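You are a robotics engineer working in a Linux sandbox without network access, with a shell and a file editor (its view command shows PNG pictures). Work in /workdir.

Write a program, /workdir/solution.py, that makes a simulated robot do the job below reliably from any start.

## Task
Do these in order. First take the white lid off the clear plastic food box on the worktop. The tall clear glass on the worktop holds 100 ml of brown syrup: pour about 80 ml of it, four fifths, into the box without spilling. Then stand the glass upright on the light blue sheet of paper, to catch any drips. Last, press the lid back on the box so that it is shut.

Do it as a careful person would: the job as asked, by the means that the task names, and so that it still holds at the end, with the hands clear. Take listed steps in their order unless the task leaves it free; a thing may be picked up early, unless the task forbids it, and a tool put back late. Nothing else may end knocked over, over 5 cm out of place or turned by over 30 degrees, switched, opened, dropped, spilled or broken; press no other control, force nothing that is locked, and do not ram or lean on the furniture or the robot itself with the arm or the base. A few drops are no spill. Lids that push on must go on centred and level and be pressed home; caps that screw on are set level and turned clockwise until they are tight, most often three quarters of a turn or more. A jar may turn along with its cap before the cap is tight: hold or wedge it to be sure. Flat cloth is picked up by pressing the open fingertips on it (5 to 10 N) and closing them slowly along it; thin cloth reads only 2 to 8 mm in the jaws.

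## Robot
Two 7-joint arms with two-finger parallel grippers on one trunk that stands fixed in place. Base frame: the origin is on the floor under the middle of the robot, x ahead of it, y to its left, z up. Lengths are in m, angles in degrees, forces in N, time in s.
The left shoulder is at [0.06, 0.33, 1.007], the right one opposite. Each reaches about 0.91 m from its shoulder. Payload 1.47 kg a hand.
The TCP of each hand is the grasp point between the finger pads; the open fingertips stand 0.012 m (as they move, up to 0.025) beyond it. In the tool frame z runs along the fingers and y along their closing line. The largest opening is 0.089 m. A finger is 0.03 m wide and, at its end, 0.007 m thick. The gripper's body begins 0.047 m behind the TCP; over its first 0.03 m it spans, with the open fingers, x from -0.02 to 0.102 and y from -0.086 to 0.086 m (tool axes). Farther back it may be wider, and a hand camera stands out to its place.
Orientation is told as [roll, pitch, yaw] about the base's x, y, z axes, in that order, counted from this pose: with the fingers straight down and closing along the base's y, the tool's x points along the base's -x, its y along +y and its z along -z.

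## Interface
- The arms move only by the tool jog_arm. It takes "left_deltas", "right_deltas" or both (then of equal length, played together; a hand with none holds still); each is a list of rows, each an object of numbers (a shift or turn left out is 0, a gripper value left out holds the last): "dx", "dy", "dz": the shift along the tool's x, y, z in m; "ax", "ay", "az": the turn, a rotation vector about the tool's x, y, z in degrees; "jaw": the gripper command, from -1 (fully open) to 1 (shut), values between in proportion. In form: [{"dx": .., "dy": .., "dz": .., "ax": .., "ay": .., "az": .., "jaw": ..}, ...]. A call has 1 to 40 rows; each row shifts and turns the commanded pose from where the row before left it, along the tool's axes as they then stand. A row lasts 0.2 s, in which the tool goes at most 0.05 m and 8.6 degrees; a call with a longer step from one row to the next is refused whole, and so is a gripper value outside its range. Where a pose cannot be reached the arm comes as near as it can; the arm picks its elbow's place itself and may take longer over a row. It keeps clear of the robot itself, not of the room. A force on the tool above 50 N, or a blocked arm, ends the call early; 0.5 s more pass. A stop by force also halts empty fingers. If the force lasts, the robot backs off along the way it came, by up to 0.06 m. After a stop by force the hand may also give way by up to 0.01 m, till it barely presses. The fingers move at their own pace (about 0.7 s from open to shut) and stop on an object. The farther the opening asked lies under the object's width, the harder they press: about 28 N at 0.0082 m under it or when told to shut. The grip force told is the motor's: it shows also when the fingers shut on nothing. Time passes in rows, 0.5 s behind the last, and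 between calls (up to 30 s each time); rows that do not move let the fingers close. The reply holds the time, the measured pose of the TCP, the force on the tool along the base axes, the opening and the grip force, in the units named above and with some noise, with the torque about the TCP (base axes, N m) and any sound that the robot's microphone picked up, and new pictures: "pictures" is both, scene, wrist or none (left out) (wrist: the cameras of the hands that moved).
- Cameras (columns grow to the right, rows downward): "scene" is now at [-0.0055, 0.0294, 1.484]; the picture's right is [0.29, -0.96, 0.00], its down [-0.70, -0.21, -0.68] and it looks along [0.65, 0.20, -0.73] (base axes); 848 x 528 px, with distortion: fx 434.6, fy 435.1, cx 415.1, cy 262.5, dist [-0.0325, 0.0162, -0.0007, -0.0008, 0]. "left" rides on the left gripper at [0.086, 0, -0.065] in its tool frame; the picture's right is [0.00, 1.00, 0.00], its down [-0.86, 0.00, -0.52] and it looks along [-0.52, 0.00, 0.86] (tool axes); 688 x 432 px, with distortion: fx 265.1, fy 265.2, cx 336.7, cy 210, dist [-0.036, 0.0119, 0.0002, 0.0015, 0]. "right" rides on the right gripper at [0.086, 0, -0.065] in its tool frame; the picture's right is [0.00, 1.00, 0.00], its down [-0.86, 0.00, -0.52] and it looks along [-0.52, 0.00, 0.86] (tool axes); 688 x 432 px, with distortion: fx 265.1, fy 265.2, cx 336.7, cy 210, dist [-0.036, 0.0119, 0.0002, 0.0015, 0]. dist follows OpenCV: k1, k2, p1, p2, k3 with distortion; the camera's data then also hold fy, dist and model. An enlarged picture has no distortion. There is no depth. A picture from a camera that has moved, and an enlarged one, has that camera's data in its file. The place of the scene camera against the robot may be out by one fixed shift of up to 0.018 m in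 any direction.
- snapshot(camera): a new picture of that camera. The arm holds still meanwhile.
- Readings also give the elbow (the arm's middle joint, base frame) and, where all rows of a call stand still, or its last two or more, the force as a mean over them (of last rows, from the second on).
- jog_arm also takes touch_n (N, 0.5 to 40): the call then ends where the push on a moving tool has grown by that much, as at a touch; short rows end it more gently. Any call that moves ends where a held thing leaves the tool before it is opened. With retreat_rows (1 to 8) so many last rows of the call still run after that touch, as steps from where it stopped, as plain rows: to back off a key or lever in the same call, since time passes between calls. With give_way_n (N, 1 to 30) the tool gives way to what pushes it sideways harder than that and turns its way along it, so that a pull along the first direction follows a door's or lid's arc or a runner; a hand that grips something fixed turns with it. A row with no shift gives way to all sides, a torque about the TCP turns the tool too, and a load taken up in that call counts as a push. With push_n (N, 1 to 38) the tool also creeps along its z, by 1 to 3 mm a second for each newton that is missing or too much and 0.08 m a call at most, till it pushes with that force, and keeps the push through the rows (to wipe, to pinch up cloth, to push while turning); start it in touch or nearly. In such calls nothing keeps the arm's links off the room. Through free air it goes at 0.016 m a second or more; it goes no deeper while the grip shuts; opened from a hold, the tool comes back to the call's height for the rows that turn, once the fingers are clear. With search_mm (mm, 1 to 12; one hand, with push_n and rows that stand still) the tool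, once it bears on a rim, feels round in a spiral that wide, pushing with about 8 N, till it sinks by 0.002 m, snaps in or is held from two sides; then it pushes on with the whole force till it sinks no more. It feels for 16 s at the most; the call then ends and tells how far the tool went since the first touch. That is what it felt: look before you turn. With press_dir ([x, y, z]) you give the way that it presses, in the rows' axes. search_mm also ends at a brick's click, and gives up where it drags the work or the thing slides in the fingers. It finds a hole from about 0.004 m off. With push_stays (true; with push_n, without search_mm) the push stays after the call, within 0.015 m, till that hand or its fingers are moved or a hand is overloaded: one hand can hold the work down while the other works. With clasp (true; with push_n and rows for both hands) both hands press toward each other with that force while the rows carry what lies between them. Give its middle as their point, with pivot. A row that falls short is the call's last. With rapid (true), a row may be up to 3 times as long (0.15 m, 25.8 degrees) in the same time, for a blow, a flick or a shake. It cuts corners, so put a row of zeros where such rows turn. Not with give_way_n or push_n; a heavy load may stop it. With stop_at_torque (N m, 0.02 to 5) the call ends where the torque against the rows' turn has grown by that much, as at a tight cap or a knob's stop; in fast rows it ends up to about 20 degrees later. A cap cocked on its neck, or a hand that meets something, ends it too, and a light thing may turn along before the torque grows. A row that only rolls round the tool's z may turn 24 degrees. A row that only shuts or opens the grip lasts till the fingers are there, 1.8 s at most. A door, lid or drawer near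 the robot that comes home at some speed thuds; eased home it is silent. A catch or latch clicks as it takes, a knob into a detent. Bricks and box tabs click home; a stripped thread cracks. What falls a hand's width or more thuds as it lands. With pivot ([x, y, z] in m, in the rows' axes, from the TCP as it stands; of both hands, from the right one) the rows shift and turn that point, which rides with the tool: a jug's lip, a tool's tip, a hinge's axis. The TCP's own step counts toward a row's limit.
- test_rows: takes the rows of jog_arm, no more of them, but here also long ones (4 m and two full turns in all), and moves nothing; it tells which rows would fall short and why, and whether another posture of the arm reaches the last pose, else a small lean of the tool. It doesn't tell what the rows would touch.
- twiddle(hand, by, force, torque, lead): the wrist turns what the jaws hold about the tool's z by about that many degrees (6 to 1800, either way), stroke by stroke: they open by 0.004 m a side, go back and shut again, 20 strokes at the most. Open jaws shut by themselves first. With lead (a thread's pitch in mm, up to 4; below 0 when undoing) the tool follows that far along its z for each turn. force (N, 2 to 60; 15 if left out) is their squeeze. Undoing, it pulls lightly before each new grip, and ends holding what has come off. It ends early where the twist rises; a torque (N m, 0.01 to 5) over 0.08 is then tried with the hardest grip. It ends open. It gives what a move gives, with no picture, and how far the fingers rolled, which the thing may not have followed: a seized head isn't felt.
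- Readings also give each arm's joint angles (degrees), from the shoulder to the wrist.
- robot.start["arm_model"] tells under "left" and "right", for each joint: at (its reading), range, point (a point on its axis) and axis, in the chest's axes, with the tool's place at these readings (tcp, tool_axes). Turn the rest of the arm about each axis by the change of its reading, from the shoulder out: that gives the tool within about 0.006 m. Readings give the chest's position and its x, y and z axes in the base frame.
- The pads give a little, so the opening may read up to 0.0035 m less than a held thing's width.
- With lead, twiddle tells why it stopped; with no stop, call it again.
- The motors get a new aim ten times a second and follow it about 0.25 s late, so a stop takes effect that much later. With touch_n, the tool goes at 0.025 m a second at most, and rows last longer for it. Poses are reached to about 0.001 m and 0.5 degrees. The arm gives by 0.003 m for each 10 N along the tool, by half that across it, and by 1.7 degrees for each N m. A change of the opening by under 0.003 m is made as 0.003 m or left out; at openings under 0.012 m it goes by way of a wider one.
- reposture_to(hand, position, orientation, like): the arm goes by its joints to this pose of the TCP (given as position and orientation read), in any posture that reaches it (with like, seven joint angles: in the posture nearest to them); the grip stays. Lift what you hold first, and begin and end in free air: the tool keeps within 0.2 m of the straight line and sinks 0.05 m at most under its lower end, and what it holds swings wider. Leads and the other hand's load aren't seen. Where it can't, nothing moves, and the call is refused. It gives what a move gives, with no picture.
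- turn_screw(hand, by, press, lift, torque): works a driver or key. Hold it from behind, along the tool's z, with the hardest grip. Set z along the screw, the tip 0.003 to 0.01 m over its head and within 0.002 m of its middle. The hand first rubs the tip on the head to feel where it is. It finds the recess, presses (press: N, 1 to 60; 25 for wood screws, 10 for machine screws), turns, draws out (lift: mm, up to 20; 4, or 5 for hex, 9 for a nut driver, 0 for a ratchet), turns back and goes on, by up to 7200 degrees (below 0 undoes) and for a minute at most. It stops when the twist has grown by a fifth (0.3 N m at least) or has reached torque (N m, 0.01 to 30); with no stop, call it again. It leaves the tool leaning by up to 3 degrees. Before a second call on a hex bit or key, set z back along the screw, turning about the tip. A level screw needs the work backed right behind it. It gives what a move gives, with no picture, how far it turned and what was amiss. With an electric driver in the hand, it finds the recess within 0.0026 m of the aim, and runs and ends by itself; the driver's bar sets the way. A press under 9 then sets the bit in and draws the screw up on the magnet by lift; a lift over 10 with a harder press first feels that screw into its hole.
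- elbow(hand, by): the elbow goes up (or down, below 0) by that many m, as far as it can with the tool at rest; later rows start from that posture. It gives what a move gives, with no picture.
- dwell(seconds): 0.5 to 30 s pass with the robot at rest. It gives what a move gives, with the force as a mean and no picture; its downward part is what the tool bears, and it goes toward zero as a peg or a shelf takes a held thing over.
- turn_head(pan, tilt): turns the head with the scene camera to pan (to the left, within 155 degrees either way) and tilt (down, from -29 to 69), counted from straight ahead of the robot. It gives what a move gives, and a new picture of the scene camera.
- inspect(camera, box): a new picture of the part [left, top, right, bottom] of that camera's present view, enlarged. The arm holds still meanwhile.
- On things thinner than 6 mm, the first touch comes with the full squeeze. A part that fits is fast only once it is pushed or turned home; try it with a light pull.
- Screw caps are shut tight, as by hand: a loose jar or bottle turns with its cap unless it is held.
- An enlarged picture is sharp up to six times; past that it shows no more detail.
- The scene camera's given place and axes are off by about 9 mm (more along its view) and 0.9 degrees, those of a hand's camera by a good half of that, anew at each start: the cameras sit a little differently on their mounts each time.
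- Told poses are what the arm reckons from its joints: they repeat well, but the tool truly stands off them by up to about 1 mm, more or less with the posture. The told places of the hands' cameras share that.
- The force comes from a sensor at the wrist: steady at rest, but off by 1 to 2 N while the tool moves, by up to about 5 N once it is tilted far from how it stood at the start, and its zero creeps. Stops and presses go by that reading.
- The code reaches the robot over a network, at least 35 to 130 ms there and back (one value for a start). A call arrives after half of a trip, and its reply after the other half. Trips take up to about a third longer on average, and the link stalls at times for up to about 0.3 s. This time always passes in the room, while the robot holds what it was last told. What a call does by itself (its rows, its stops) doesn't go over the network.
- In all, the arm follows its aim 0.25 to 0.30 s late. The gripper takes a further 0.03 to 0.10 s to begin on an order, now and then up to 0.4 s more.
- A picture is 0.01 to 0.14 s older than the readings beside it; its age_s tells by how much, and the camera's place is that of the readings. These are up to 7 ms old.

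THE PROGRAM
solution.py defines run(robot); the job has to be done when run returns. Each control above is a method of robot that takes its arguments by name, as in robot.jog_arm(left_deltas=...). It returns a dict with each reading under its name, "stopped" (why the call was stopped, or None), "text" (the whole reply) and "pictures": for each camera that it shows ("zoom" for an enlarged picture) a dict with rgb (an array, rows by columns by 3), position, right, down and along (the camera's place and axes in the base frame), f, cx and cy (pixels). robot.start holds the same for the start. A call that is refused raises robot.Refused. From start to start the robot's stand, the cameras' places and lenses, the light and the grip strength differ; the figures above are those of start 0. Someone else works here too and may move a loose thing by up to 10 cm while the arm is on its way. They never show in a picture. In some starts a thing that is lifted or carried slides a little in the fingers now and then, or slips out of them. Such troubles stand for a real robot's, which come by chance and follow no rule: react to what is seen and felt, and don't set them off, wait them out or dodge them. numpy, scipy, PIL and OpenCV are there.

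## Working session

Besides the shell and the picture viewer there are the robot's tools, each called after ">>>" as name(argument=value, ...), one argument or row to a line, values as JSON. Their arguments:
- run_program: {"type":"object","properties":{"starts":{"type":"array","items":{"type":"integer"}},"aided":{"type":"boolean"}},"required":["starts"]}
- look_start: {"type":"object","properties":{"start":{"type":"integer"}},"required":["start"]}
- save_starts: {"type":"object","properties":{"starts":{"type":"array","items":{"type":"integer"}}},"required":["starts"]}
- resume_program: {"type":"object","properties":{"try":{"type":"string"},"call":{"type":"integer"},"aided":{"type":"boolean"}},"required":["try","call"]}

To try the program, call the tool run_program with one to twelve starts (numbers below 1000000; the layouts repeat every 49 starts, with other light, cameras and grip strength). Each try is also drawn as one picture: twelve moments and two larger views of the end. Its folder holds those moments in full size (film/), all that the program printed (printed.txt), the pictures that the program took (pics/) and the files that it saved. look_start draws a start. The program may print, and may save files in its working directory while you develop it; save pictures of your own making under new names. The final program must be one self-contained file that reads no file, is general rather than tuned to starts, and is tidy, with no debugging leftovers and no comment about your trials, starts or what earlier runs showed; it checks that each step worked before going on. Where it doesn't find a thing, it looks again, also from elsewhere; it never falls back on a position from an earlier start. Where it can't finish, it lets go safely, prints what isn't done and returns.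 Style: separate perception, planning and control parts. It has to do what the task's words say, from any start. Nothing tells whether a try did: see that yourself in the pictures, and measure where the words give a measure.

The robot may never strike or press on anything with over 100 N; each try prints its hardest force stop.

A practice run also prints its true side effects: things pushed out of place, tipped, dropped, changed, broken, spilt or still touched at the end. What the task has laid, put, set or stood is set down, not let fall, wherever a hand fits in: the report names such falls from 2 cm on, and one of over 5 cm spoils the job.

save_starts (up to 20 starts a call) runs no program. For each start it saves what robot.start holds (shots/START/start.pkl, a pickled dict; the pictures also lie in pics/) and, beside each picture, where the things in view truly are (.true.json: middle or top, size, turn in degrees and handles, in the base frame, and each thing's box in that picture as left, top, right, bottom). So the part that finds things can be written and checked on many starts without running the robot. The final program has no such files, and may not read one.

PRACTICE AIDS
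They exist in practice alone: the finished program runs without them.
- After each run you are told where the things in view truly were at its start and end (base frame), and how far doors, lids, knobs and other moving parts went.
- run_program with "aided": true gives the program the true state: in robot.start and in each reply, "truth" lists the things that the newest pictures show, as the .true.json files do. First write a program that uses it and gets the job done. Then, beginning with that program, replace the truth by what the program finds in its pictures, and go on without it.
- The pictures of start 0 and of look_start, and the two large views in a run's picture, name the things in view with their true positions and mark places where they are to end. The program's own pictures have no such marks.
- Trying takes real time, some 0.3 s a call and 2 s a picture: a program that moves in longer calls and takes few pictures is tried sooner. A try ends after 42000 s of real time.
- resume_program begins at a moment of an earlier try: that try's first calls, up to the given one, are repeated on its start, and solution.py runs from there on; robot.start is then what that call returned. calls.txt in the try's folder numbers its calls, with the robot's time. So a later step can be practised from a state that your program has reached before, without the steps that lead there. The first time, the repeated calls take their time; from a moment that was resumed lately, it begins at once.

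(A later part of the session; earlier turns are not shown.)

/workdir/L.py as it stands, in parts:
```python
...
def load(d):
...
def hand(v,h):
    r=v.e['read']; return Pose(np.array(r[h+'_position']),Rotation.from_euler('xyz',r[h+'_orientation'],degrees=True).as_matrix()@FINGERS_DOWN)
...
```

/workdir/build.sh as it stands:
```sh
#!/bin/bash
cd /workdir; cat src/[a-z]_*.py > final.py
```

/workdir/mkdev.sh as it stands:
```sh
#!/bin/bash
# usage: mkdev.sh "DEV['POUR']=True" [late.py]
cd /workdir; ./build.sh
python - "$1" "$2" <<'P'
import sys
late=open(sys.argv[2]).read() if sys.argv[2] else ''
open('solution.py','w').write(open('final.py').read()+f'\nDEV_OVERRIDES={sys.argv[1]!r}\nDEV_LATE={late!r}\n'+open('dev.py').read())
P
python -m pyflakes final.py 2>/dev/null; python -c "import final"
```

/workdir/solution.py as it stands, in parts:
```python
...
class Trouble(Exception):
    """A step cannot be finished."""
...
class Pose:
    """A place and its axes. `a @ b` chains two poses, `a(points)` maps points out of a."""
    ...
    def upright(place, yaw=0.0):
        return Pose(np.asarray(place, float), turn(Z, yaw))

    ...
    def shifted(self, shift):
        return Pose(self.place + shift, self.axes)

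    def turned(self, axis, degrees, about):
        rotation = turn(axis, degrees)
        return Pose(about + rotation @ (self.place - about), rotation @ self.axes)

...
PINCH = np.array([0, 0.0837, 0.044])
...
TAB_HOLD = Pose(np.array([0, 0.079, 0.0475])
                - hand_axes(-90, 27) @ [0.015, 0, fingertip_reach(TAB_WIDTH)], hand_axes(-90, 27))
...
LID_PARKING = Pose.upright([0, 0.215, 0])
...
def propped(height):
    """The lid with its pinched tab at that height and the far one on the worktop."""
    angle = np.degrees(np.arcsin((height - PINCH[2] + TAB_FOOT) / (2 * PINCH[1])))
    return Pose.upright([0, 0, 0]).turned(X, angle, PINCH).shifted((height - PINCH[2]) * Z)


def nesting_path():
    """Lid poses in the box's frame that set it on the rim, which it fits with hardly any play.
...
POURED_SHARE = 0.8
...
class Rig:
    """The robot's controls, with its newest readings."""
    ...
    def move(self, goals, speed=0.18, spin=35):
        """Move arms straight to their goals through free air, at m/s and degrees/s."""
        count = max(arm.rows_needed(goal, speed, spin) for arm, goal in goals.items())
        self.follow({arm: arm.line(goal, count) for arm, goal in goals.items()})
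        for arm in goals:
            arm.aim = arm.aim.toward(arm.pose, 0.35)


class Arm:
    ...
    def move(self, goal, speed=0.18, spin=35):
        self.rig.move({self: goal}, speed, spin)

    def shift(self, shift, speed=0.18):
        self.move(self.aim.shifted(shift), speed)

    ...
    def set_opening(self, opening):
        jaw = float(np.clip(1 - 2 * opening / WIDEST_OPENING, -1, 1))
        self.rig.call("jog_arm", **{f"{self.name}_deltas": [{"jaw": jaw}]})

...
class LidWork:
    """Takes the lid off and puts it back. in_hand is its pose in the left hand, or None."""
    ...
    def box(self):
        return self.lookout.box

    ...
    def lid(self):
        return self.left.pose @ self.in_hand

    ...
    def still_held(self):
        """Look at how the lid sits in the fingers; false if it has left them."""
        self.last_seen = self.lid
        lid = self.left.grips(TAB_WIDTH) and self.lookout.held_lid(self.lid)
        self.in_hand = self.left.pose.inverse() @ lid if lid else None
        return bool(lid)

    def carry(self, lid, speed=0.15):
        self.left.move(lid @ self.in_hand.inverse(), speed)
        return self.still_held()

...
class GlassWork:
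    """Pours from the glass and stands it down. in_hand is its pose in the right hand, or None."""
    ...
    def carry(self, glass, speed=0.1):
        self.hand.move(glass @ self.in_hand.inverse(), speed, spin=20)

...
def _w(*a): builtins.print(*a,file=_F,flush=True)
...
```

```bash
cd /workdir && cat > mkfault.py <<'EOF'
# usage: python mkfault.py start:fault ... -> late2.py
import sys,pickle
table={}
for a in sys.argv[1:]:
    s,f=a.split(':'); d=pickle.load(open(f'shots/{s}/start.pkl','rb'))
    table[tuple(d['right_position'])+tuple(d['left_position'])]=f
open('late2.py','w').write(f'_TABLE={table!r}\n'+open('faults.py').read())
EOF
cat > faults.py <<'EOF'
_F0=dict(name='',n=0)
_init=Rig.__init__
def _init2(self,robot):
    k=np.array(list(robot.start['right_position'])+list(robot.start['left_position']))
    _F0['name']=min(_TABLE.items(),key=lambda kv:np.abs(k-kv[0]).sum())[1]; _w('FAULT',_F0['name']); print('FAULT',_F0['name'])
    _init(self,robot)
Rig.__init__=_init2
def _once(name):
    if name in _F0['name'].split('+') and not _F0.get(name):
        _F0[name]=True; _w('INJECT',name); return True
def _has(name): return name in _F0['name'].split('+')
_tip=GlassWork.tip
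def _tip2(self,tilt):
    global POURED_SHARE
    _F0['tipped']=True
    if _has('pour'): _tip(self,tilt)
    else: POURED_SHARE=-.1
    if _once('abortglass'): raise Trouble('injected')
GlassWork.tip=_tip2
_sw=GlassWork.sits_well
def _sw2(self):
    if _once('dropglass'):
        self.hand.set_opening(0.068); self.hand.set_opening(0)
    r=_sw(self)
    if _F0.get('tipped') and _once('regrip'): return False
    return r
GlassWork.sits_well=_sw2
_oow=out_of_the_way
def out_of_the_way(spot,box):
    if _once('clear'):
        return spot+np.array([0.03,-0.05,0])
    return _oow(spot,box)
def _drop(self):
    self.left.set_opening(0.058); self.left.set_opening(0)
_lift=LidWork.lift
def _lift2(self):
    if _once('droplift'):
        self.left.shift(0.03*Z,speed=0.02); _drop(self)
    return _lift(self)
LidWork.lift=_lift2
_park=LidWork.park
def _park2(self):
    for name,d in (('drop3',.03),('drop6',.06),('drop10',.10),('drop15',.15),('drop21',.215)):
        if _once(name):
            self.left.shift(d*self.box.axes[:,1],speed=.15); _drop(self)
    return _park(self)
LidWork.park=_park2
_nest=LidWork.nest
def _nest2(self):
    if _once('dropnest'):
        self.carry(self.lid.shifted(0.04*Z)); self.carry(self.box@nesting_path()[0]); _drop(self)
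    if _once('droop'):
        self.left.shift(0.04*Z)
        self.left.move(self.box@LID_PARKING@Pose.upright([0,0,0]).turned(X,-8,PINCH)@TAB_HOLD)
        self.left.move(self.box@LID_PARKING@propped(0.03).turned(X,-14,PINCH)@TAB_HOLD.shifted([0,0,0]),speed=.03,spin=10)
        self.still_held()
    return _nest(self)
LidWork.nest=_nest2
EOF
python mkfault.py 22:dropglass 23:pour+regrip 24:clear 25:droplift 26:drop6 27:drop21 28:dropnest 29:abortglass && ./mkdev.sh "DEV['POUR']=True" late2.py && python -c "
import solution" && rm -f trace.txt
```

```text
(no output)
```

>>> run_program(
  starts=[22,23,24,25,26,27,28,29],
  aided=true,
)

```text
start 22: the program ran to its end; ended at 145 s after 119 calls; force stops 0; side effects: none; picture: runs/029_start22/film.png
truly, at the start (base frame, m): food box middle [0.465, 0.15, 0.944], turned -90.0 degrees; tall glass middle [0.62, -0.07, 0.989], turned -90.0 degrees; craft paper middle [0.785, -0.07, 0.914], its own corners [[0.713, -0.008, 0.914], [0.705, -0.122, 0.916], [0.857, -0.132, 0.914], [0.864, -0.019, 0.914]], 100% lying open; lid middle [0.465, 0.15, 0.973], turned -90.0 degrees
truly, at the end (base frame, m): food box middle [0.473, 0.143, 0.944], turned -91.0 degrees; tall glass middle [0.785, -0.07, 0.989], turned -102.0 degrees; craft paper middle [0.785, -0.07, 0.914], its own corners [[0.713, -0.008, 0.914], [0.705, -0.122, 0.916], [0.857, -0.132, 0.914], [0.865, -0.019, 0.914]], 100% lying open; lid middle [0.473, 0.143, 0.973], turned -91.0 degrees; crayon middle [0.692, -0.21, 0.918], turned -78.0 degrees; crayon middle [0.75, -0.205, 0.918], turned -69.0 degrees; crayon middle [0.718, -0.295, 0.918], turned -106.0 degrees; glue middle [0.855, 0.397, 0.984], slid to 0.008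 (shut 0.0, open 0.02); note paper middle [0.785, 0.1, 0.914], its own corners [[0.711, 0.144, 0.914], [0.72, 0.044, 0.916], [0.859, 0.056, 0.914], [0.85, 0.156, 0.914]], 100% lying open; middle cupboard drawer middle [0.693, 0.05, 0.79], slid to 0.0 (shut 0.0, open 0.575); top left drawer unit drawer middle [0.693, 0.55, 0.789], slid to 0.0 (shut 0.0, open 0.575); glue stick middle [0.855, 0.397, 0.957], turned -142.0 degrees; crayon middle [0.808, -0.2, 0.918], turned -104.0 degrees; crayon middle [0.788, -0.31, 0.918], turned -96.0 degrees; folded rocket slip middle [0.864, 0.543, 0.923], its own corners [[0.803, 0.542, 0.95], [0.799, 0.524, 0.916], [0.92, 0.507, 0.916], [0.923, 0.525, 0.95]], 58% lying open
truly, parts that move: middle cupboard drawer slides from 0 (shut) to 575 (open) mm: 0 at the start, 0 to 0 on the way, 0 at the end; glue slides from 0 (shut) to 20 (open) mm: 8 at the start, 8 to 8 on the way, 8 at the end; top left drawer unit drawer slides from 0 (shut) to 575 (open) mm: 0 at the start, 0 to 0 on the way, 0 at the end; glue stick knob turns from 0 (shut) to 1800 (open) degrees: 720 at the start, -0 to 720 on the way, 720 at the end; second left drawer unit drawer slides from 0 (shut) to 575 (open) mm: 0 at the start, 0 to 0 on the way, 0 at the end
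FAULT dropglass
0% of the syrup is poured.
All steps are done.

start 23: the program ran to its end; ended at 186 s after 136 calls; force stops 0; side effects: none; picture: runs/029_start23/film.png
truly, at the start (base frame, m): food box middle [0.415, 0.1, 0.944], turned -90.0 degrees; tall glass middle [0.57, -0.12, 0.989], turned -90.0 degrees; craft paper middle [0.735, -0.12, 0.914], its own corners [[0.663, -0.058, 0.914], [0.655, -0.172, 0.916], [0.807, -0.182, 0.914], [0.814, -0.069, 0.914]], 100% lying open; lid middle [0.415, 0.1, 0.973], turned -90.0 degrees; crayon middle [0.642, -0.26, 0.918], turned -78.0 degrees
truly, at the end (base frame, m): food box middle [0.422, 0.095, 0.944], turned -90.0 degrees; tall glass middle [0.735, -0.12, 0.989], turned -100.0 degrees; craft paper middle [0.735, -0.12, 0.914], its own corners [[0.663, -0.058, 0.914], [0.655, -0.172, 0.916], [0.807, -0.182, 0.914], [0.814, -0.069, 0.914]], 100% lying open; lid middle [0.422, 0.095, 0.973], turned -90.0 degrees; crayon middle [0.642, -0.26, 0.918], turned -78.0 degrees; crayon middle [0.7, -0.255, 0.918], turned -69.0 degrees; crayon middle [0.668, -0.345, 0.918], turned -106.0 degrees; glue middle [0.805, 0.347, 0.984], slid to 0.008 (shut 0.0, open 0.02); top left drawer unit drawer middle [0.643, 0.5, 0.789], slid to 0.0 (shut 0.0, open 0.575); note paper middle [0.735, 0.05, 0.914], its own corners [[0.661, 0.094, 0.914], [0.67, -0.006, 0.916], [0.809, 0.006, 0.914], [0.8, 0.106, 0.914]], 100% lying open; middle cupboard drawer middle [0.643, 0.0, 0.79], slid to 0.0 (shut 0.0, open 0.575); glue stick middle [0.805, 0.347, 0.957], turned -142.0 degrees; crayon middle [0.758, -0.25, 0.918], turned -104.0 degrees; glue stick knob middle [0.804, 0.347, 0.92], turned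 to 720.0 degrees (shut 0.0, open 1800.0); crayon middle [0.738, -0.36, 0.918], turned -96.0 degrees; folded rocket slip middle [0.814, 0.493, 0.923], its own corners [[0.753, 0.492, 0.95], [0.749, 0.474, 0.916], [0.87, 0.457, 0.916], [0.873, 0.475, 0.95]], 58% lying open
truly, parts that move: glue slides from 0 (shut) to 20 (open) mm: 8 at the start, 8 to 8 on the way, 8 at the end; middle cupboard drawer slides from 0 (shut) to 575 (open) mm: 0 at the start, 0 to 0 on the way, 0 at the end; top left drawer unit drawer slides from 0 (shut) to 575 (open) mm: 0 at the start, 0 to 0 on the way, 0 at the end; glue stick knob turns from 0 (shut) to 1800 (open) degrees: 720 at the start, -0 to 720 on the way, 720 at the end; second left drawer unit drawer slides from 0 (shut) to 575 (open) mm: 0 at the start, 0 to 0 on the way, 0 at the end
FAULT pour+regrip
80% of the syrup is poured.
All steps are done.

start 24: the program ran to its end; ended at 144 s after 120 calls; force stops 0; side effects: none; picture: runs/029_start24/film.png
truly, at the start (base frame, m): food box middle [0.465, 0.1, 0.944], turned -90.0 degrees; tall glass middle [0.62, -0.12, 0.989], turned -90.0 degrees; craft paper middle [0.785, -0.12, 0.914], its own corners [[0.713, -0.058, 0.914], [0.705, -0.172, 0.916], [0.857, -0.182, 0.914], [0.864, -0.069, 0.914]], 100% lying open; lid middle [0.465, 0.1, 0.973], turned -90.0 degrees
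truly, at the end (base frame, m): food box middle [0.473, 0.095, 0.944], turned -90.0 degrees; tall glass middle [0.785, -0.12, 0.989], turned -100.0 degrees; craft paper middle [0.785, -0.12, 0.914], its own corners [[0.713, -0.058, 0.914], [0.705, -0.172, 0.916], [0.857, -0.182, 0.914], [0.865, -0.069, 0.914]], 100% lying open; lid middle [0.473, 0.095, 0.973], turned -90.0 degrees; crayon middle [0.692, -0.26, 0.918], turned -78.0 degrees; crayon middle [0.75, -0.255, 0.918], turned -69.0 degrees; crayon middle [0.718, -0.345, 0.918], turned -106.0 degrees; glue middle [0.855, 0.347, 0.984], slid to 0.008 (shut 0.0, open 0.02); top left drawer unit drawer middle [0.693, 0.5, 0.789], slid to 0.0 (shut 0.0, open 0.575); note paper middle [0.785, 0.05, 0.914], its own corners [[0.711, 0.094, 0.914], [0.72, -0.006, 0.916], [0.859, 0.006, 0.914], [0.85, 0.106, 0.914]], 100% lying open; middle cupboard drawer middle [0.693, 0.0, 0.79], slid to 0.0 (shut 0.0, open 0.575); glue stick middle [0.855, 0.347, 0.957], turned -142.0 degrees; crayon middle [0.808, -0.25, 0.918], turned -104.0 degrees; crayon middle [0.788, -0.36, 0.918], turned -96.0 degrees; folded rocket slip middle [0.864, 0.493, 0.923], its own corners [[0.803, 0.492, 0.95], [0.799, 0.474, 0.916], [0.92, 0.457, 0.916], [0.923, 0.475, 0.95]], 58% lying open
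truly, parts that move: middle cupboard drawer slides from 0 (shut) to 575 (open) mm: 0 at the start, 0 to 0 on the way, 0 at the end; top right drawer unit drawer slides from 0 (shut) to 575 (open) mm: 0 at the start, 0 to 0 on the way, 0 at the end; glue stick knob turns from 0 (shut) to 1800 (open) degrees: -0 at the start, -0 to 720 on the way, 720 at the end; glue slides from 0 (shut) to 20 (open) mm: 8 at the start, 8 to 8 on the way, 8 at the end; top left drawer unit drawer slides from 0 (shut) to 575 (open) mm: 0 at the start, 0 to 0 on the way, 0 at the end; second left drawer unit drawer slides from 0 (shut) to 575 (open) mm: 0 at the start, 0 to 0 on the way, 0 at the end
FAULT clear
0% of the syrup is poured.
All steps are done.

start 25: the program ran to its end; ended at 132 s after 119 calls; force stops 0; side effects: none; picture: runs/029_start25/film.png
truly, at the start (base frame, m): food box middle [0.465, 0.05, 0.944], turned -90.0 degrees; tall glass middle [0.62, -0.17, 0.989], turned -90.0 degrees; craft paper middle [0.785, -0.17, 0.914], its own corners [[0.713, -0.108, 0.914], [0.705, -0.222, 0.916], [0.857, -0.232, 0.914], [0.864, -0.119, 0.914]], 100% lying open; lid middle [0.465, 0.05, 0.973], turned -90.0 degrees
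truly, at the end (base frame, m): food box middle [0.471, 0.044, 0.944], turned -90.0 degrees; tall glass middle [0.785, -0.169, 0.989], turned -104.0 degrees; craft paper middle [0.785, -0.17, 0.914], its own corners [[0.713, -0.108, 0.914], [0.705, -0.222, 0.916], [0.857, -0.232, 0.914], [0.864, -0.119, 0.914]], 100% lying open; lid middle [0.471, 0.044, 0.973], turned -90.0 degrees; crayon middle [0.692, -0.31, 0.918], turned -78.0 degrees; crayon middle [0.75, -0.305, 0.918], turned -69.0 degrees; crayon middle [0.718, -0.395, 0.918], turned -106.0 degrees; glue middle [0.855, 0.297, 0.984], slid to 0.008 (shut 0.0, open 0.02); top left drawer unit drawer middle [0.693, 0.45, 0.789], slid to 0.0 (shut 0.0, open 0.575); note paper middle [0.785, 0.0, 0.914], its own corners [[0.711, 0.044, 0.914], [0.72, -0.056, 0.916], [0.859, -0.044, 0.914], [0.85, 0.056, 0.914]], 100% lying open; middle cupboard drawer middle [0.693, -0.05, 0.79], slid to 0.0 (shut 0.0, open 0.575); glue stick middle [0.855, 0.297, 0.957], turned -142.0 degrees; crayon middle [0.808, -0.3, 0.918], turned -104.0 degrees; crayon middle [0.788, -0.41, 0.918], turned -96.0 degrees; folded rocket slip middle [0.864, 0.443, 0.923], its own corners [[0.803, 0.442, 0.95], [0.799, 0.424, 0.916], [0.92, 0.407, 0.916], [0.923, 0.425, 0.95]], 58% lying open
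truly, parts that move: middle cupboard drawer slides from 0 (shut) to 575 (open) mm: 0 at the start, 0 to 0 on the way, 0 at the end; glue slides from 0 (shut) to 20 (open) mm: 8 at the start, 8 to 8 on the way, 8 at the end; top left drawer unit drawer slides from 0 (shut) to 575 (open) mm: 0 at the start, 0 to 0 on the way, 0 at the end; glue stick knob turns from 0 (shut) to 1800 (open) degrees: 720 at the start, -0 to 720 on the way, 720 at the end; second left drawer unit drawer slides from 0 (shut) to 575 (open) mm: 0 at the start, 0 to 0 on the way, 0 at the end
FAULT droplift
-1% of the syrup is poured.
All steps are done.

start 26: the program ran to its end; ended at 77 s after 59 calls; force stops 0; side effects: none; picture: runs/029_start26/film.png
truly, at the start (base frame, m): food box middle [0.465, 0.15, 0.944], turned -90.0 degrees; tall glass middle [0.62, -0.07, 0.989], turned -90.0 degrees; craft paper middle [0.785, -0.07, 0.914], its own corners [[0.713, -0.008, 0.914], [0.705, -0.122, 0.916], [0.857, -0.132, 0.914], [0.864, -0.018, 0.914]], 100% lying open; lid middle [0.465, 0.15, 0.973], turned -90.0 degrees
truly, at the end (base frame, m): food box middle [0.465, 0.151, 0.944], turned -90.0 degrees; tall glass middle [0.62, -0.07, 0.989], turned -90.0 degrees; craft paper middle [0.785, -0.07, 0.914], its own corners [[0.713, -0.008, 0.914], [0.705, -0.122, 0.916], [0.857, -0.132, 0.914], [0.864, -0.018, 0.914]], 100% lying open; lid middle [0.469, 0.26, 0.962], turned -93.0 degrees; crayon middle [0.692, -0.21, 0.918], turned -78.0 degrees; yarn tassel middle [0.774, 0.568, 0.916]; yarn tassel middle [0.773, 0.556, 0.916]; yarn tassel middle [0.772, 0.545, 0.917]; note paper middle [0.785, 0.1, 0.914], its own corners [[0.711, 0.144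, 0.914], [0.72, 0.044, 0.916], [0.859, 0.056, 0.914], [0.85, 0.156, 0.914]], 100% lying open; yarn tassel middle [0.773, 0.526, 0.917]; middle cupboard drawer middle [0.693, 0.05, 0.79], slid to 0.0 (shut 0.0, open 0.575); crayon middle [0.75, -0.205, 0.918], turned -69.0 degrees; top left drawer unit drawer middle [0.693, 0.55, 0.789], slid to 0.0 (shut 0.0, open 0.575); crayon middle [0.718, -0.295, 0.918], turned -106.0 degrees; crayon middle [0.808, -0.2, 0.918], turned -104.0 degrees; folded rocket slip middle [0.864, 0.543, 0.923], its own corners [[0.802, 0.542, 0.95], [0.799, 0.524, 0.916], [0.92, 0.507, 0.916], [0.923, 0.525, 0.95]], 58% lying open
truly, parts that move: middle cupboard drawer slides from 0 (shut) to 575 (open) mm: 0 at the start, 0 to 0 on the way, 0 at the end; glue slides from 0 (shut) to 20 (open) mm: 8 at the start, 8 to 8 on the way, 8 at the end; top left drawer unit drawer slides from 0 (shut) to 575 (open) mm: 0 at the start, 0 to 0 on the way, 0 at the end; glue stick knob turns from 0 (shut) to 1800 (open) degrees: 720 at the start, 720 to 720 on the way, 720 at the end; second left drawer unit drawer slides from 0 (shut) to 575 (open) mm: 0 at the start, 0 to 0 on the way, 0 at the end
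FAULT drop6
Stopped: the left arm cannot reach where it has to go.
While letting go: the right arm cannot reach where it has to go.
Not done: take the lid off the box; pour the syrup into the box; stand the glass on the paper; press the lid back on.

start 27: the program ran to its end; ended at 104 s after 92 calls; force stops 0; side effects: none; picture: runs/029_start27/film.png
truly, at the start (base frame, m): food box middle [0.415, 0.1, 0.944], turned -90.0 degrees; tall glass middle [0.57, -0.12, 0.989], turned -90.0 degrees; craft paper middle [0.735, -0.12, 0.914], its own corners [[0.663, -0.058, 0.914], [0.655, -0.172, 0.916], [0.807, -0.182, 0.914], [0.814, -0.069, 0.914]], 100% lying open; lid middle [0.415, 0.1, 0.973], turned -90.0 degrees
truly, at the end (base frame, m): food box middle [0.415, 0.101, 0.944], turned -90.0 degrees; tall glass middle [0.735, -0.119, 0.989], turned -100.0 degrees; craft paper middle [0.735, -0.12, 0.914], its own corners [[0.663, -0.058, 0.914], [0.655, -0.172, 0.916], [0.807, -0.182, 0.914], [0.814, -0.069, 0.914]], 100% lying open; crayon middle [0.642, -0.26, 0.918], turned -78.0 degrees; crayon middle [0.7, -0.255, 0.918], turned -69.0 degrees; lid middle [0.415, 0.313, 0.932], turned -88.0 degrees; crayon middle [0.668, -0.345, 0.918], turned -106.0 degrees; crayon middle [0.758, -0.25, 0.918], turned -104.0 degrees; crayon middle [0.738, -0.36, 0.918], turned -96.0 degrees; crayon middle [0.778, -0.35, 0.918], turned -81.0 degrees; glue cap middle [0.905, -0.175, 0.984], turned -70.0 degrees; marker middle [0.887, -0.232, 0.92], turned 9.0 degrees; marker middle [0.88, -0.324, 0.92], turned -9.0 degrees; glue stick middle [0.905, -0.175, 0.955], turned -70.0 degrees; yarn tassel middle [0.722, 0.495, 0.917];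 yarn tassel middle [0.724, 0.506, 0.916]
truly, parts that move: middle cupboard drawer slides from 0 (shut) to 575 (open) mm: 0 at the start, 0 to 0 on the way, 0 at the end; glue slides from 0 (shut) to 20 (open) mm: 8 at the start, 8 to 8 on the way, 8 at the end; top left drawer unit drawer slides from 0 (shut) to 575 (open) mm: 0 at the start, 0 to 0 on the way, 0 at the end; glue stick knob turns from 0 (shut) to 1800 (open) degrees: 720 at the start, -0 to 720 on the way, -0 at the end; second left drawer unit drawer slides from 0 (shut) to 575 (open) mm: 0 at the start, 0 to 0 on the way, 0 at the end
FAULT drop21
0% of the syrup is poured.
Stopped: the lid's tab lies too low to be gripped.
Not done: press the lid back on.

start 28: the program ran to its end; ended at 13 s after 12 calls; force stops 0; side effects: none; picture: runs/029_start28/film.png
truly, at the start (base frame, m): food box middle [0.465, 0.1, 0.944], turned -90.0 degrees; tall glass middle [0.62, -0.12, 0.989], turned -90.0 degrees; craft paper middle [0.785, -0.12, 0.914], its own corners [[0.713, -0.058, 0.914], [0.705, -0.172, 0.916], [0.857, -0.182, 0.914], [0.864, -0.068, 0.914]], 100% lying open; lid middle [0.465, 0.1, 0.973], turned -90.0 degrees
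truly, at the end (base frame, m): food box middle [0.465, 0.1, 0.944], turned -90.0 degrees; tall glass middle [0.62, -0.12, 0.989], turned -90.0 degrees; craft paper middle [0.785, -0.12, 0.914], its own corners [[0.713, -0.058, 0.914], [0.705, -0.172, 0.916], [0.857, -0.182, 0.914], [0.864, -0.068, 0.914]], 100% lying open; crayon middle [0.718, -0.345, 0.918], turned -106.0 degrees; crayon middle [0.788, -0.36, 0.918], turned -96.0 degrees; crayon middle [0.828, -0.35, 0.918], turned -81.0 degrees; crayon middle [0.75, -0.255, 0.918], turned -69.0 degrees; glue middle [0.855, 0.347, 0.984], slid to 0.008 (shut 0.0, open 0.02); crayon middle [0.692, -0.26, 0.918], turned -78.0 degrees; note paper middle [0.785, 0.05, 0.914], its own corners [[0.711, 0.094, 0.914], [0.72, -0.006, 0.916], [0.859, 0.006, 0.914], [0.85, 0.106, 0.914]], 100% lying open; crayon middle [0.808, -0.25, 0.918], turned -104.0 degrees; glue stick middle [0.855, 0.347, 0.957], turned -142.0 degrees; marker middle [0.93, -0.324, 0.92], turned -9.0 degrees; glue cap middle [0.955, -0.175, 0.984], turned -70.0 degrees; lid middle [0.465, 0.1, 0.973], turned -90.0 degrees; marker middle [0.948, -0.378, 0.92], turned -3.0 degrees
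truly, parts that move: glue slides from 0 (shut) to 20 (open) mm: 8 at the start, 8 to 8 on the way, 8 at the end; glue stick knob turns from 0 (shut) to 1800 (open) degrees: 720 at the start, 720 to 720 on the way, 720 at the end
FAULT dropnest
Stopped: reposture_to was refused: it found no way there; nothing moved.
Not done: take the lid off the box; pour the syrup into the box; stand the glass on the paper; press the lid back on.

start 29: the program ran to its end; ended at 100 s after 72 calls; force stops 0; side effects: none; picture: runs/029_start29/film.png
truly, at the start (base frame, m): food box middle [0.465, 0.05, 0.944], turned -90.0 degrees; tall glass middle [0.62, -0.17, 0.989], turned -90.0 degrees; craft paper middle [0.785, -0.17, 0.914], its own corners [[0.713, -0.108, 0.914], [0.705, -0.222, 0.916], [0.857, -0.232, 0.914], [0.864, -0.119, 0.914]], 100% lying open; lid middle [0.465, 0.05, 0.973], turned -90.0 degrees
truly, at the end (base frame, m): food box middle [0.465, 0.051, 0.944], turned -90.0 degrees; tall glass middle [0.621, -0.169, 0.989], turned -93.0 degrees; craft paper middle [0.785, -0.17, 0.914], its own corners [[0.713, -0.108, 0.914], [0.705, -0.222, 0.916], [0.857, -0.232, 0.914], [0.864, -0.119, 0.914]], 100% lying open; crayon middle [0.692, -0.31, 0.918], turned -78.0 degrees; lid middle [0.465, 0.263, 0.932], turned -90.0 degrees; crayon middle [0.75, -0.305, 0.918], turned -69.0 degrees; crayon middle [0.718, -0.395, 0.918], turned -106.0 degrees; crayon middle [0.808, -0.3, 0.918], turned -104.0 degrees; note paper middle [0.785, 0.0, 0.914], its own corners [[0.711, 0.044, 0.914], [0.72, -0.056, 0.916], [0.859, -0.044, 0.914], [0.85, 0.056, 0.914]], 100% lying open; top left drawer unit drawer middle [0.693, 0.45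, 0.789], slid to 0.0 (shut 0.0, open 0.575); paper offcut middle [0.903, -0.158, 0.914], its own corners [[0.878, -0.143, 0.914], [0.917, -0.182, 0.916], [0.923, -0.177, 0.915], [0.894, -0.13, 0.914]], 100% lying open; middle cupboard drawer middle [0.693, -0.05, 0.79], slid to 0.0 (shut 0.0, open 0.575); marker middle [0.937, -0.282, 0.92], turned 9.0 degrees; glue cap middle [0.955, -0.225, 0.984], turned -70.0 degrees; marker middle [0.93, -0.374, 0.92], turned -9.0 degrees; glue stick middle [0.955, -0.225, 0.955], turned -70.0 degrees
truly, parts that move: middle cupboard drawer slides from 0 (shut) to 575 (open) mm: 0 at the start, 0 to 0 on the way, 0 at the end; glue slides from 0 (shut) to 20 (open) mm: 8 at the start, 8 to 8 on the way, 8 at the end; top left drawer unit drawer slides from 0 (shut) to 575 (open) mm: 0 at the start, 0 to 0 on the way, 0 at the end; glue stick knob turns from 0 (shut) to 1800 (open) degrees: 720 at the start, -0 to 720 on the way, 720 at the end; second left drawer unit drawer slides from 0 (shut) to 575 (open) mm: 0 at the start, 0 to 0 on the way, 0 at the end
FAULT abortglass
Stopped: injected.
Not done: pour the syrup into the box; stand the glass on the paper; press the lid back on.
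```

```bash
cd /workdir && cut -c1-260 runs/029_start28/trace.txt; echo; sed -n '/INJECT/,$p' runs/029_start26/trace.txt | cut -c1-240; python L.py 3 520 029_start28 0 1 2 3 4 5 6 7 8
```

```text
      TRUE food box [0.465, 0.1, 0.944] -90.0 0
      TRUE tall glass [0.62, -0.12, 0.989] -90.0 0
      TRUE craft paper [0.785, -0.12, 0.914] None None
      TRUE lid [0.465, 0.1, 0.973] -90.0 0
FAULT dropnest
  pic 0 left look_with_hands<find_worktop
  pic 1 right look_with_hands<find_worktop
    rough_worktop -> [570.1, -100.2, 885.0] 0.6s
  pic 2 scene survey
t=1.8 survey tur0 R [344.0, -187.0, 1265.0] e   F [0.0, -0.1, 0.0] gap 0.0889 J [76, -23, -31, 83, -13, 116, -139] 
t=4.7 survey rep0 R [736.0, -343.0, 1155.0] e   F [-1.6, -1.5, 1.7] gap 0.0889 J [40, 35, -73, 73, 61, 74, -54] 
t=7.7 survey rep0 L [736.0, 157.0, 1155.0] e   F [-0.3, -0.3, 0.0] gap 0.0889 J [40, 24, -38, 74, 29, 55, -26] 
  pic 3 left look_with_hands<calibrate
  pic 4 right look_with_hands<calibrate
  pic 5 scene calibrate<survey
  pic 6 zoom calibrate<survey
    calibration 916.8 {'left': 466, 'right': 464, 'scene': 370}
    find_shape -> (P[714.8, -105.7, 916.8] y85.6 t0.0, 0.6790) 0.2s
  pic 7 scene survey
t=11.1 survey tur0 R [736.0, -343.0, 1155.0] e   F [-1.8, -1.7, 1.8] gap 0.0889 J [40, 35, -73, 73, 61, 74, -54] 
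REFUSED reposture_to survey reposture_to was refused: it found no way there; nothing moved
t=13.4  jog6 L [736.0, 156.0, 1255.0] e [0.1, -0.7, -0.3] 0.1 F [0.0, -0.4, -0.1] gap 0.0889 J [26, 34, -34, 38, 32, 78, -20] 
t=13.4  jog6 R [736.0, -343.0, 1256.0] e [0.1, -0.1, 0.5] 0.1 F [-1.8, -1.8, 2.1] gap 0.0889 J [17, 38, -64, 39, 63, 90, -41] 
real 20

INJECT drop6
      TRUE lid [0.465, 0.21, 1.011] -90.0 0
t=48.5 take_off jog2 L [464.0, 316.0, 996.0] e [0.3, 1.0, -0.5] 0.0 F [-2.3, 0.9, 0.3] gap 0.05 J [-20, 4, -8, 123, 53, 94, -134] 
      TRUE lid [0.469, 0.26, 0.962] -93.0 21
t=49.5 take_off jog1 L [465.0, 316.0, 996.0] e [0.4, 0.7, -0.3] 0.1 F [-1.9, 0.8, 0.5] gap 0.058 J [-20, 4, -8, 122, 53, 94, -134] 
t=50.8 take_off jog1 L [465.0, 316.0, 996.0] e [0.4, 0.7, -0.3] 0.1 F [-2.1, 0.9, 0.2] gap 0.0 J [-20, 4, -8, 122, 53, 94, -134] 
t=52.6 park<take_off jog6 L [464.0, 470.0, 997.0] e [0.1, 0.3, 0.6] 0.3 F [-2.1, 0.9, 0.4] gap 0.0 J [-31, 21, -14, 99, 46, 110, -141] 
t=54.1 park<take_off jog4 L [464.0, 470.0, 958.0] e [-0.2, 0.2, -0.7] 0.1 F [-2.2, 0.9, 0.5] gap 0.0 J [-31, 24, -14, 102, 45, 107, -145] 
t=55.3 let_go_of_tab<find_dropped jog1 L [464.0, 470.0, 958.0] e [-0.2, 0.2, -0.5] 0.1 F [-2.1, 0.7, 0.3] gap 0.064 J [-31, 24, -14, 102, 45, 107, -145] 
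t=56.8 let_go_of_tab<find_dropped jog4 L [463.0, 520.0, 958.0] e [-0.2, 0.3, -0.6] 0.1 F [-2.0, 1.0, 0.3] gap 0.064 J [-36, 30, -14, 91, 44, 112, -146] 
t=57.8 let_go_of_tab<find_dropped jog2 L [464.0, 520.0, 1018.0] e [0.5, -0.2, -0.4] 0.1 F [-1.9, 0.7, -0.3] gap 0.064 J [-37, 27, -14, 87, 45, 118, -140] 
  pic 16 zoom loose_lid<find_loose
  pic 17 left loose_lid<find_loose
    find_loose_lid -> (P[464.8, 279.1, 894.4] y11.1 t15.0, 0.5806) 2.3s
  pic 18 zoom loose_lid<find_loose
  pic 19 left loose_lid<find_loose
    find_loose_lid -> (P[465.6, 223.5, 914.0] y18.5 t2.7, 0.5969) 2.1s
t=63.8 find_loose<find_dropped jog2 L [464.0, 560.0, 1047.0] e [0.3, -0.5, -0.8] 0.1 F [-2.0, 0.5, 0.7] gap 0.064 J [-41, 33, -14, 74, 47, 126, -137] 
  pic 20 zoom loose_lid<find_loose
  pic 21 left loose_lid<find_loose
    find_loose_lid -> (P[462.1, 260.2, 903.7] y3.8 t16.2, 0.6364) 2.2s
  pic 22 zoom loose_lid<find_loose
  pic 23 left loose_lid<find_loose
    find_loose_lid -> (P[466.0, 226.0, 912.4] y14.4 t8.5, 0.6124) 2.0s
t=69.5 find_loose<find_dropped jog2 L [464.0, 600.0, 1077.0] e [0.3, 0.0, -0.1] 0.1 F [-1.8, 0.7, 0.5] gap 0.064 J [-48, 42, -12, 55, 50, 134, -131] 
  pic 24 zoom loose_lid<find_loose
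  pic 25 left loose_lid<find_loose
    find_loose_lid -> (P[459.4, 263.1, 905.1] y3.8 t15.0, 0.6571) 2.0s
  pic 26 zoom loose_lid<find_loose
  pic 27 left loose_lid<find_loose
    find_loose_lid -> (P[485.7, 258.2, 885.8] y13.1 t7.0, 0.6142) 2.0s
t=75.6 find_loose<find_dropped jog2 L [464.0, 630.0, 1099.0] e [0.1, -10.5, -8.5] 0.1 F [-2.1, 1.0, 0.5] gap 0.064 J [-56, 60, -4, 21, 59, 144, -114] 
t=76.9  jog6 L [463.0, 629.0, 1106.0] e [-1.1, -0.4, -93.0] 0.5 F [-2.2, 1.0, 0.2] gap 0.064 J [-57, 60, 2, 20, 55, 144, -111] 
t=76.9  jog6 R [465.0, 7.0, 1090.0] e [0.2, 0.1, -83.1] 0.1 F [-3.2, -4.9, 0.3] gap 0.0888 J [16, -7, 3, 125, 76, 63, -110] 
real 115Traceback (most recent call last):
  File "/workdir/L.py", line 32, in <module>
    else: ims.append(tile(V(int(a)),W,f'{d} {a}'))
                          ~^^^^^^^^
  File "/workdir/L.py", line 7, in V
    e=log[i]; p=dict(e['pic']); p['rgb']=cv2.imdecode(p['png'],1)
      ~~~^^^
IndexError: list index out of range
```

```bash
cd /workdir && python L.py 3 520 029_start28 0 1 2 3 5 6 7 029_start26 16 17
```

```text
(no output)
```

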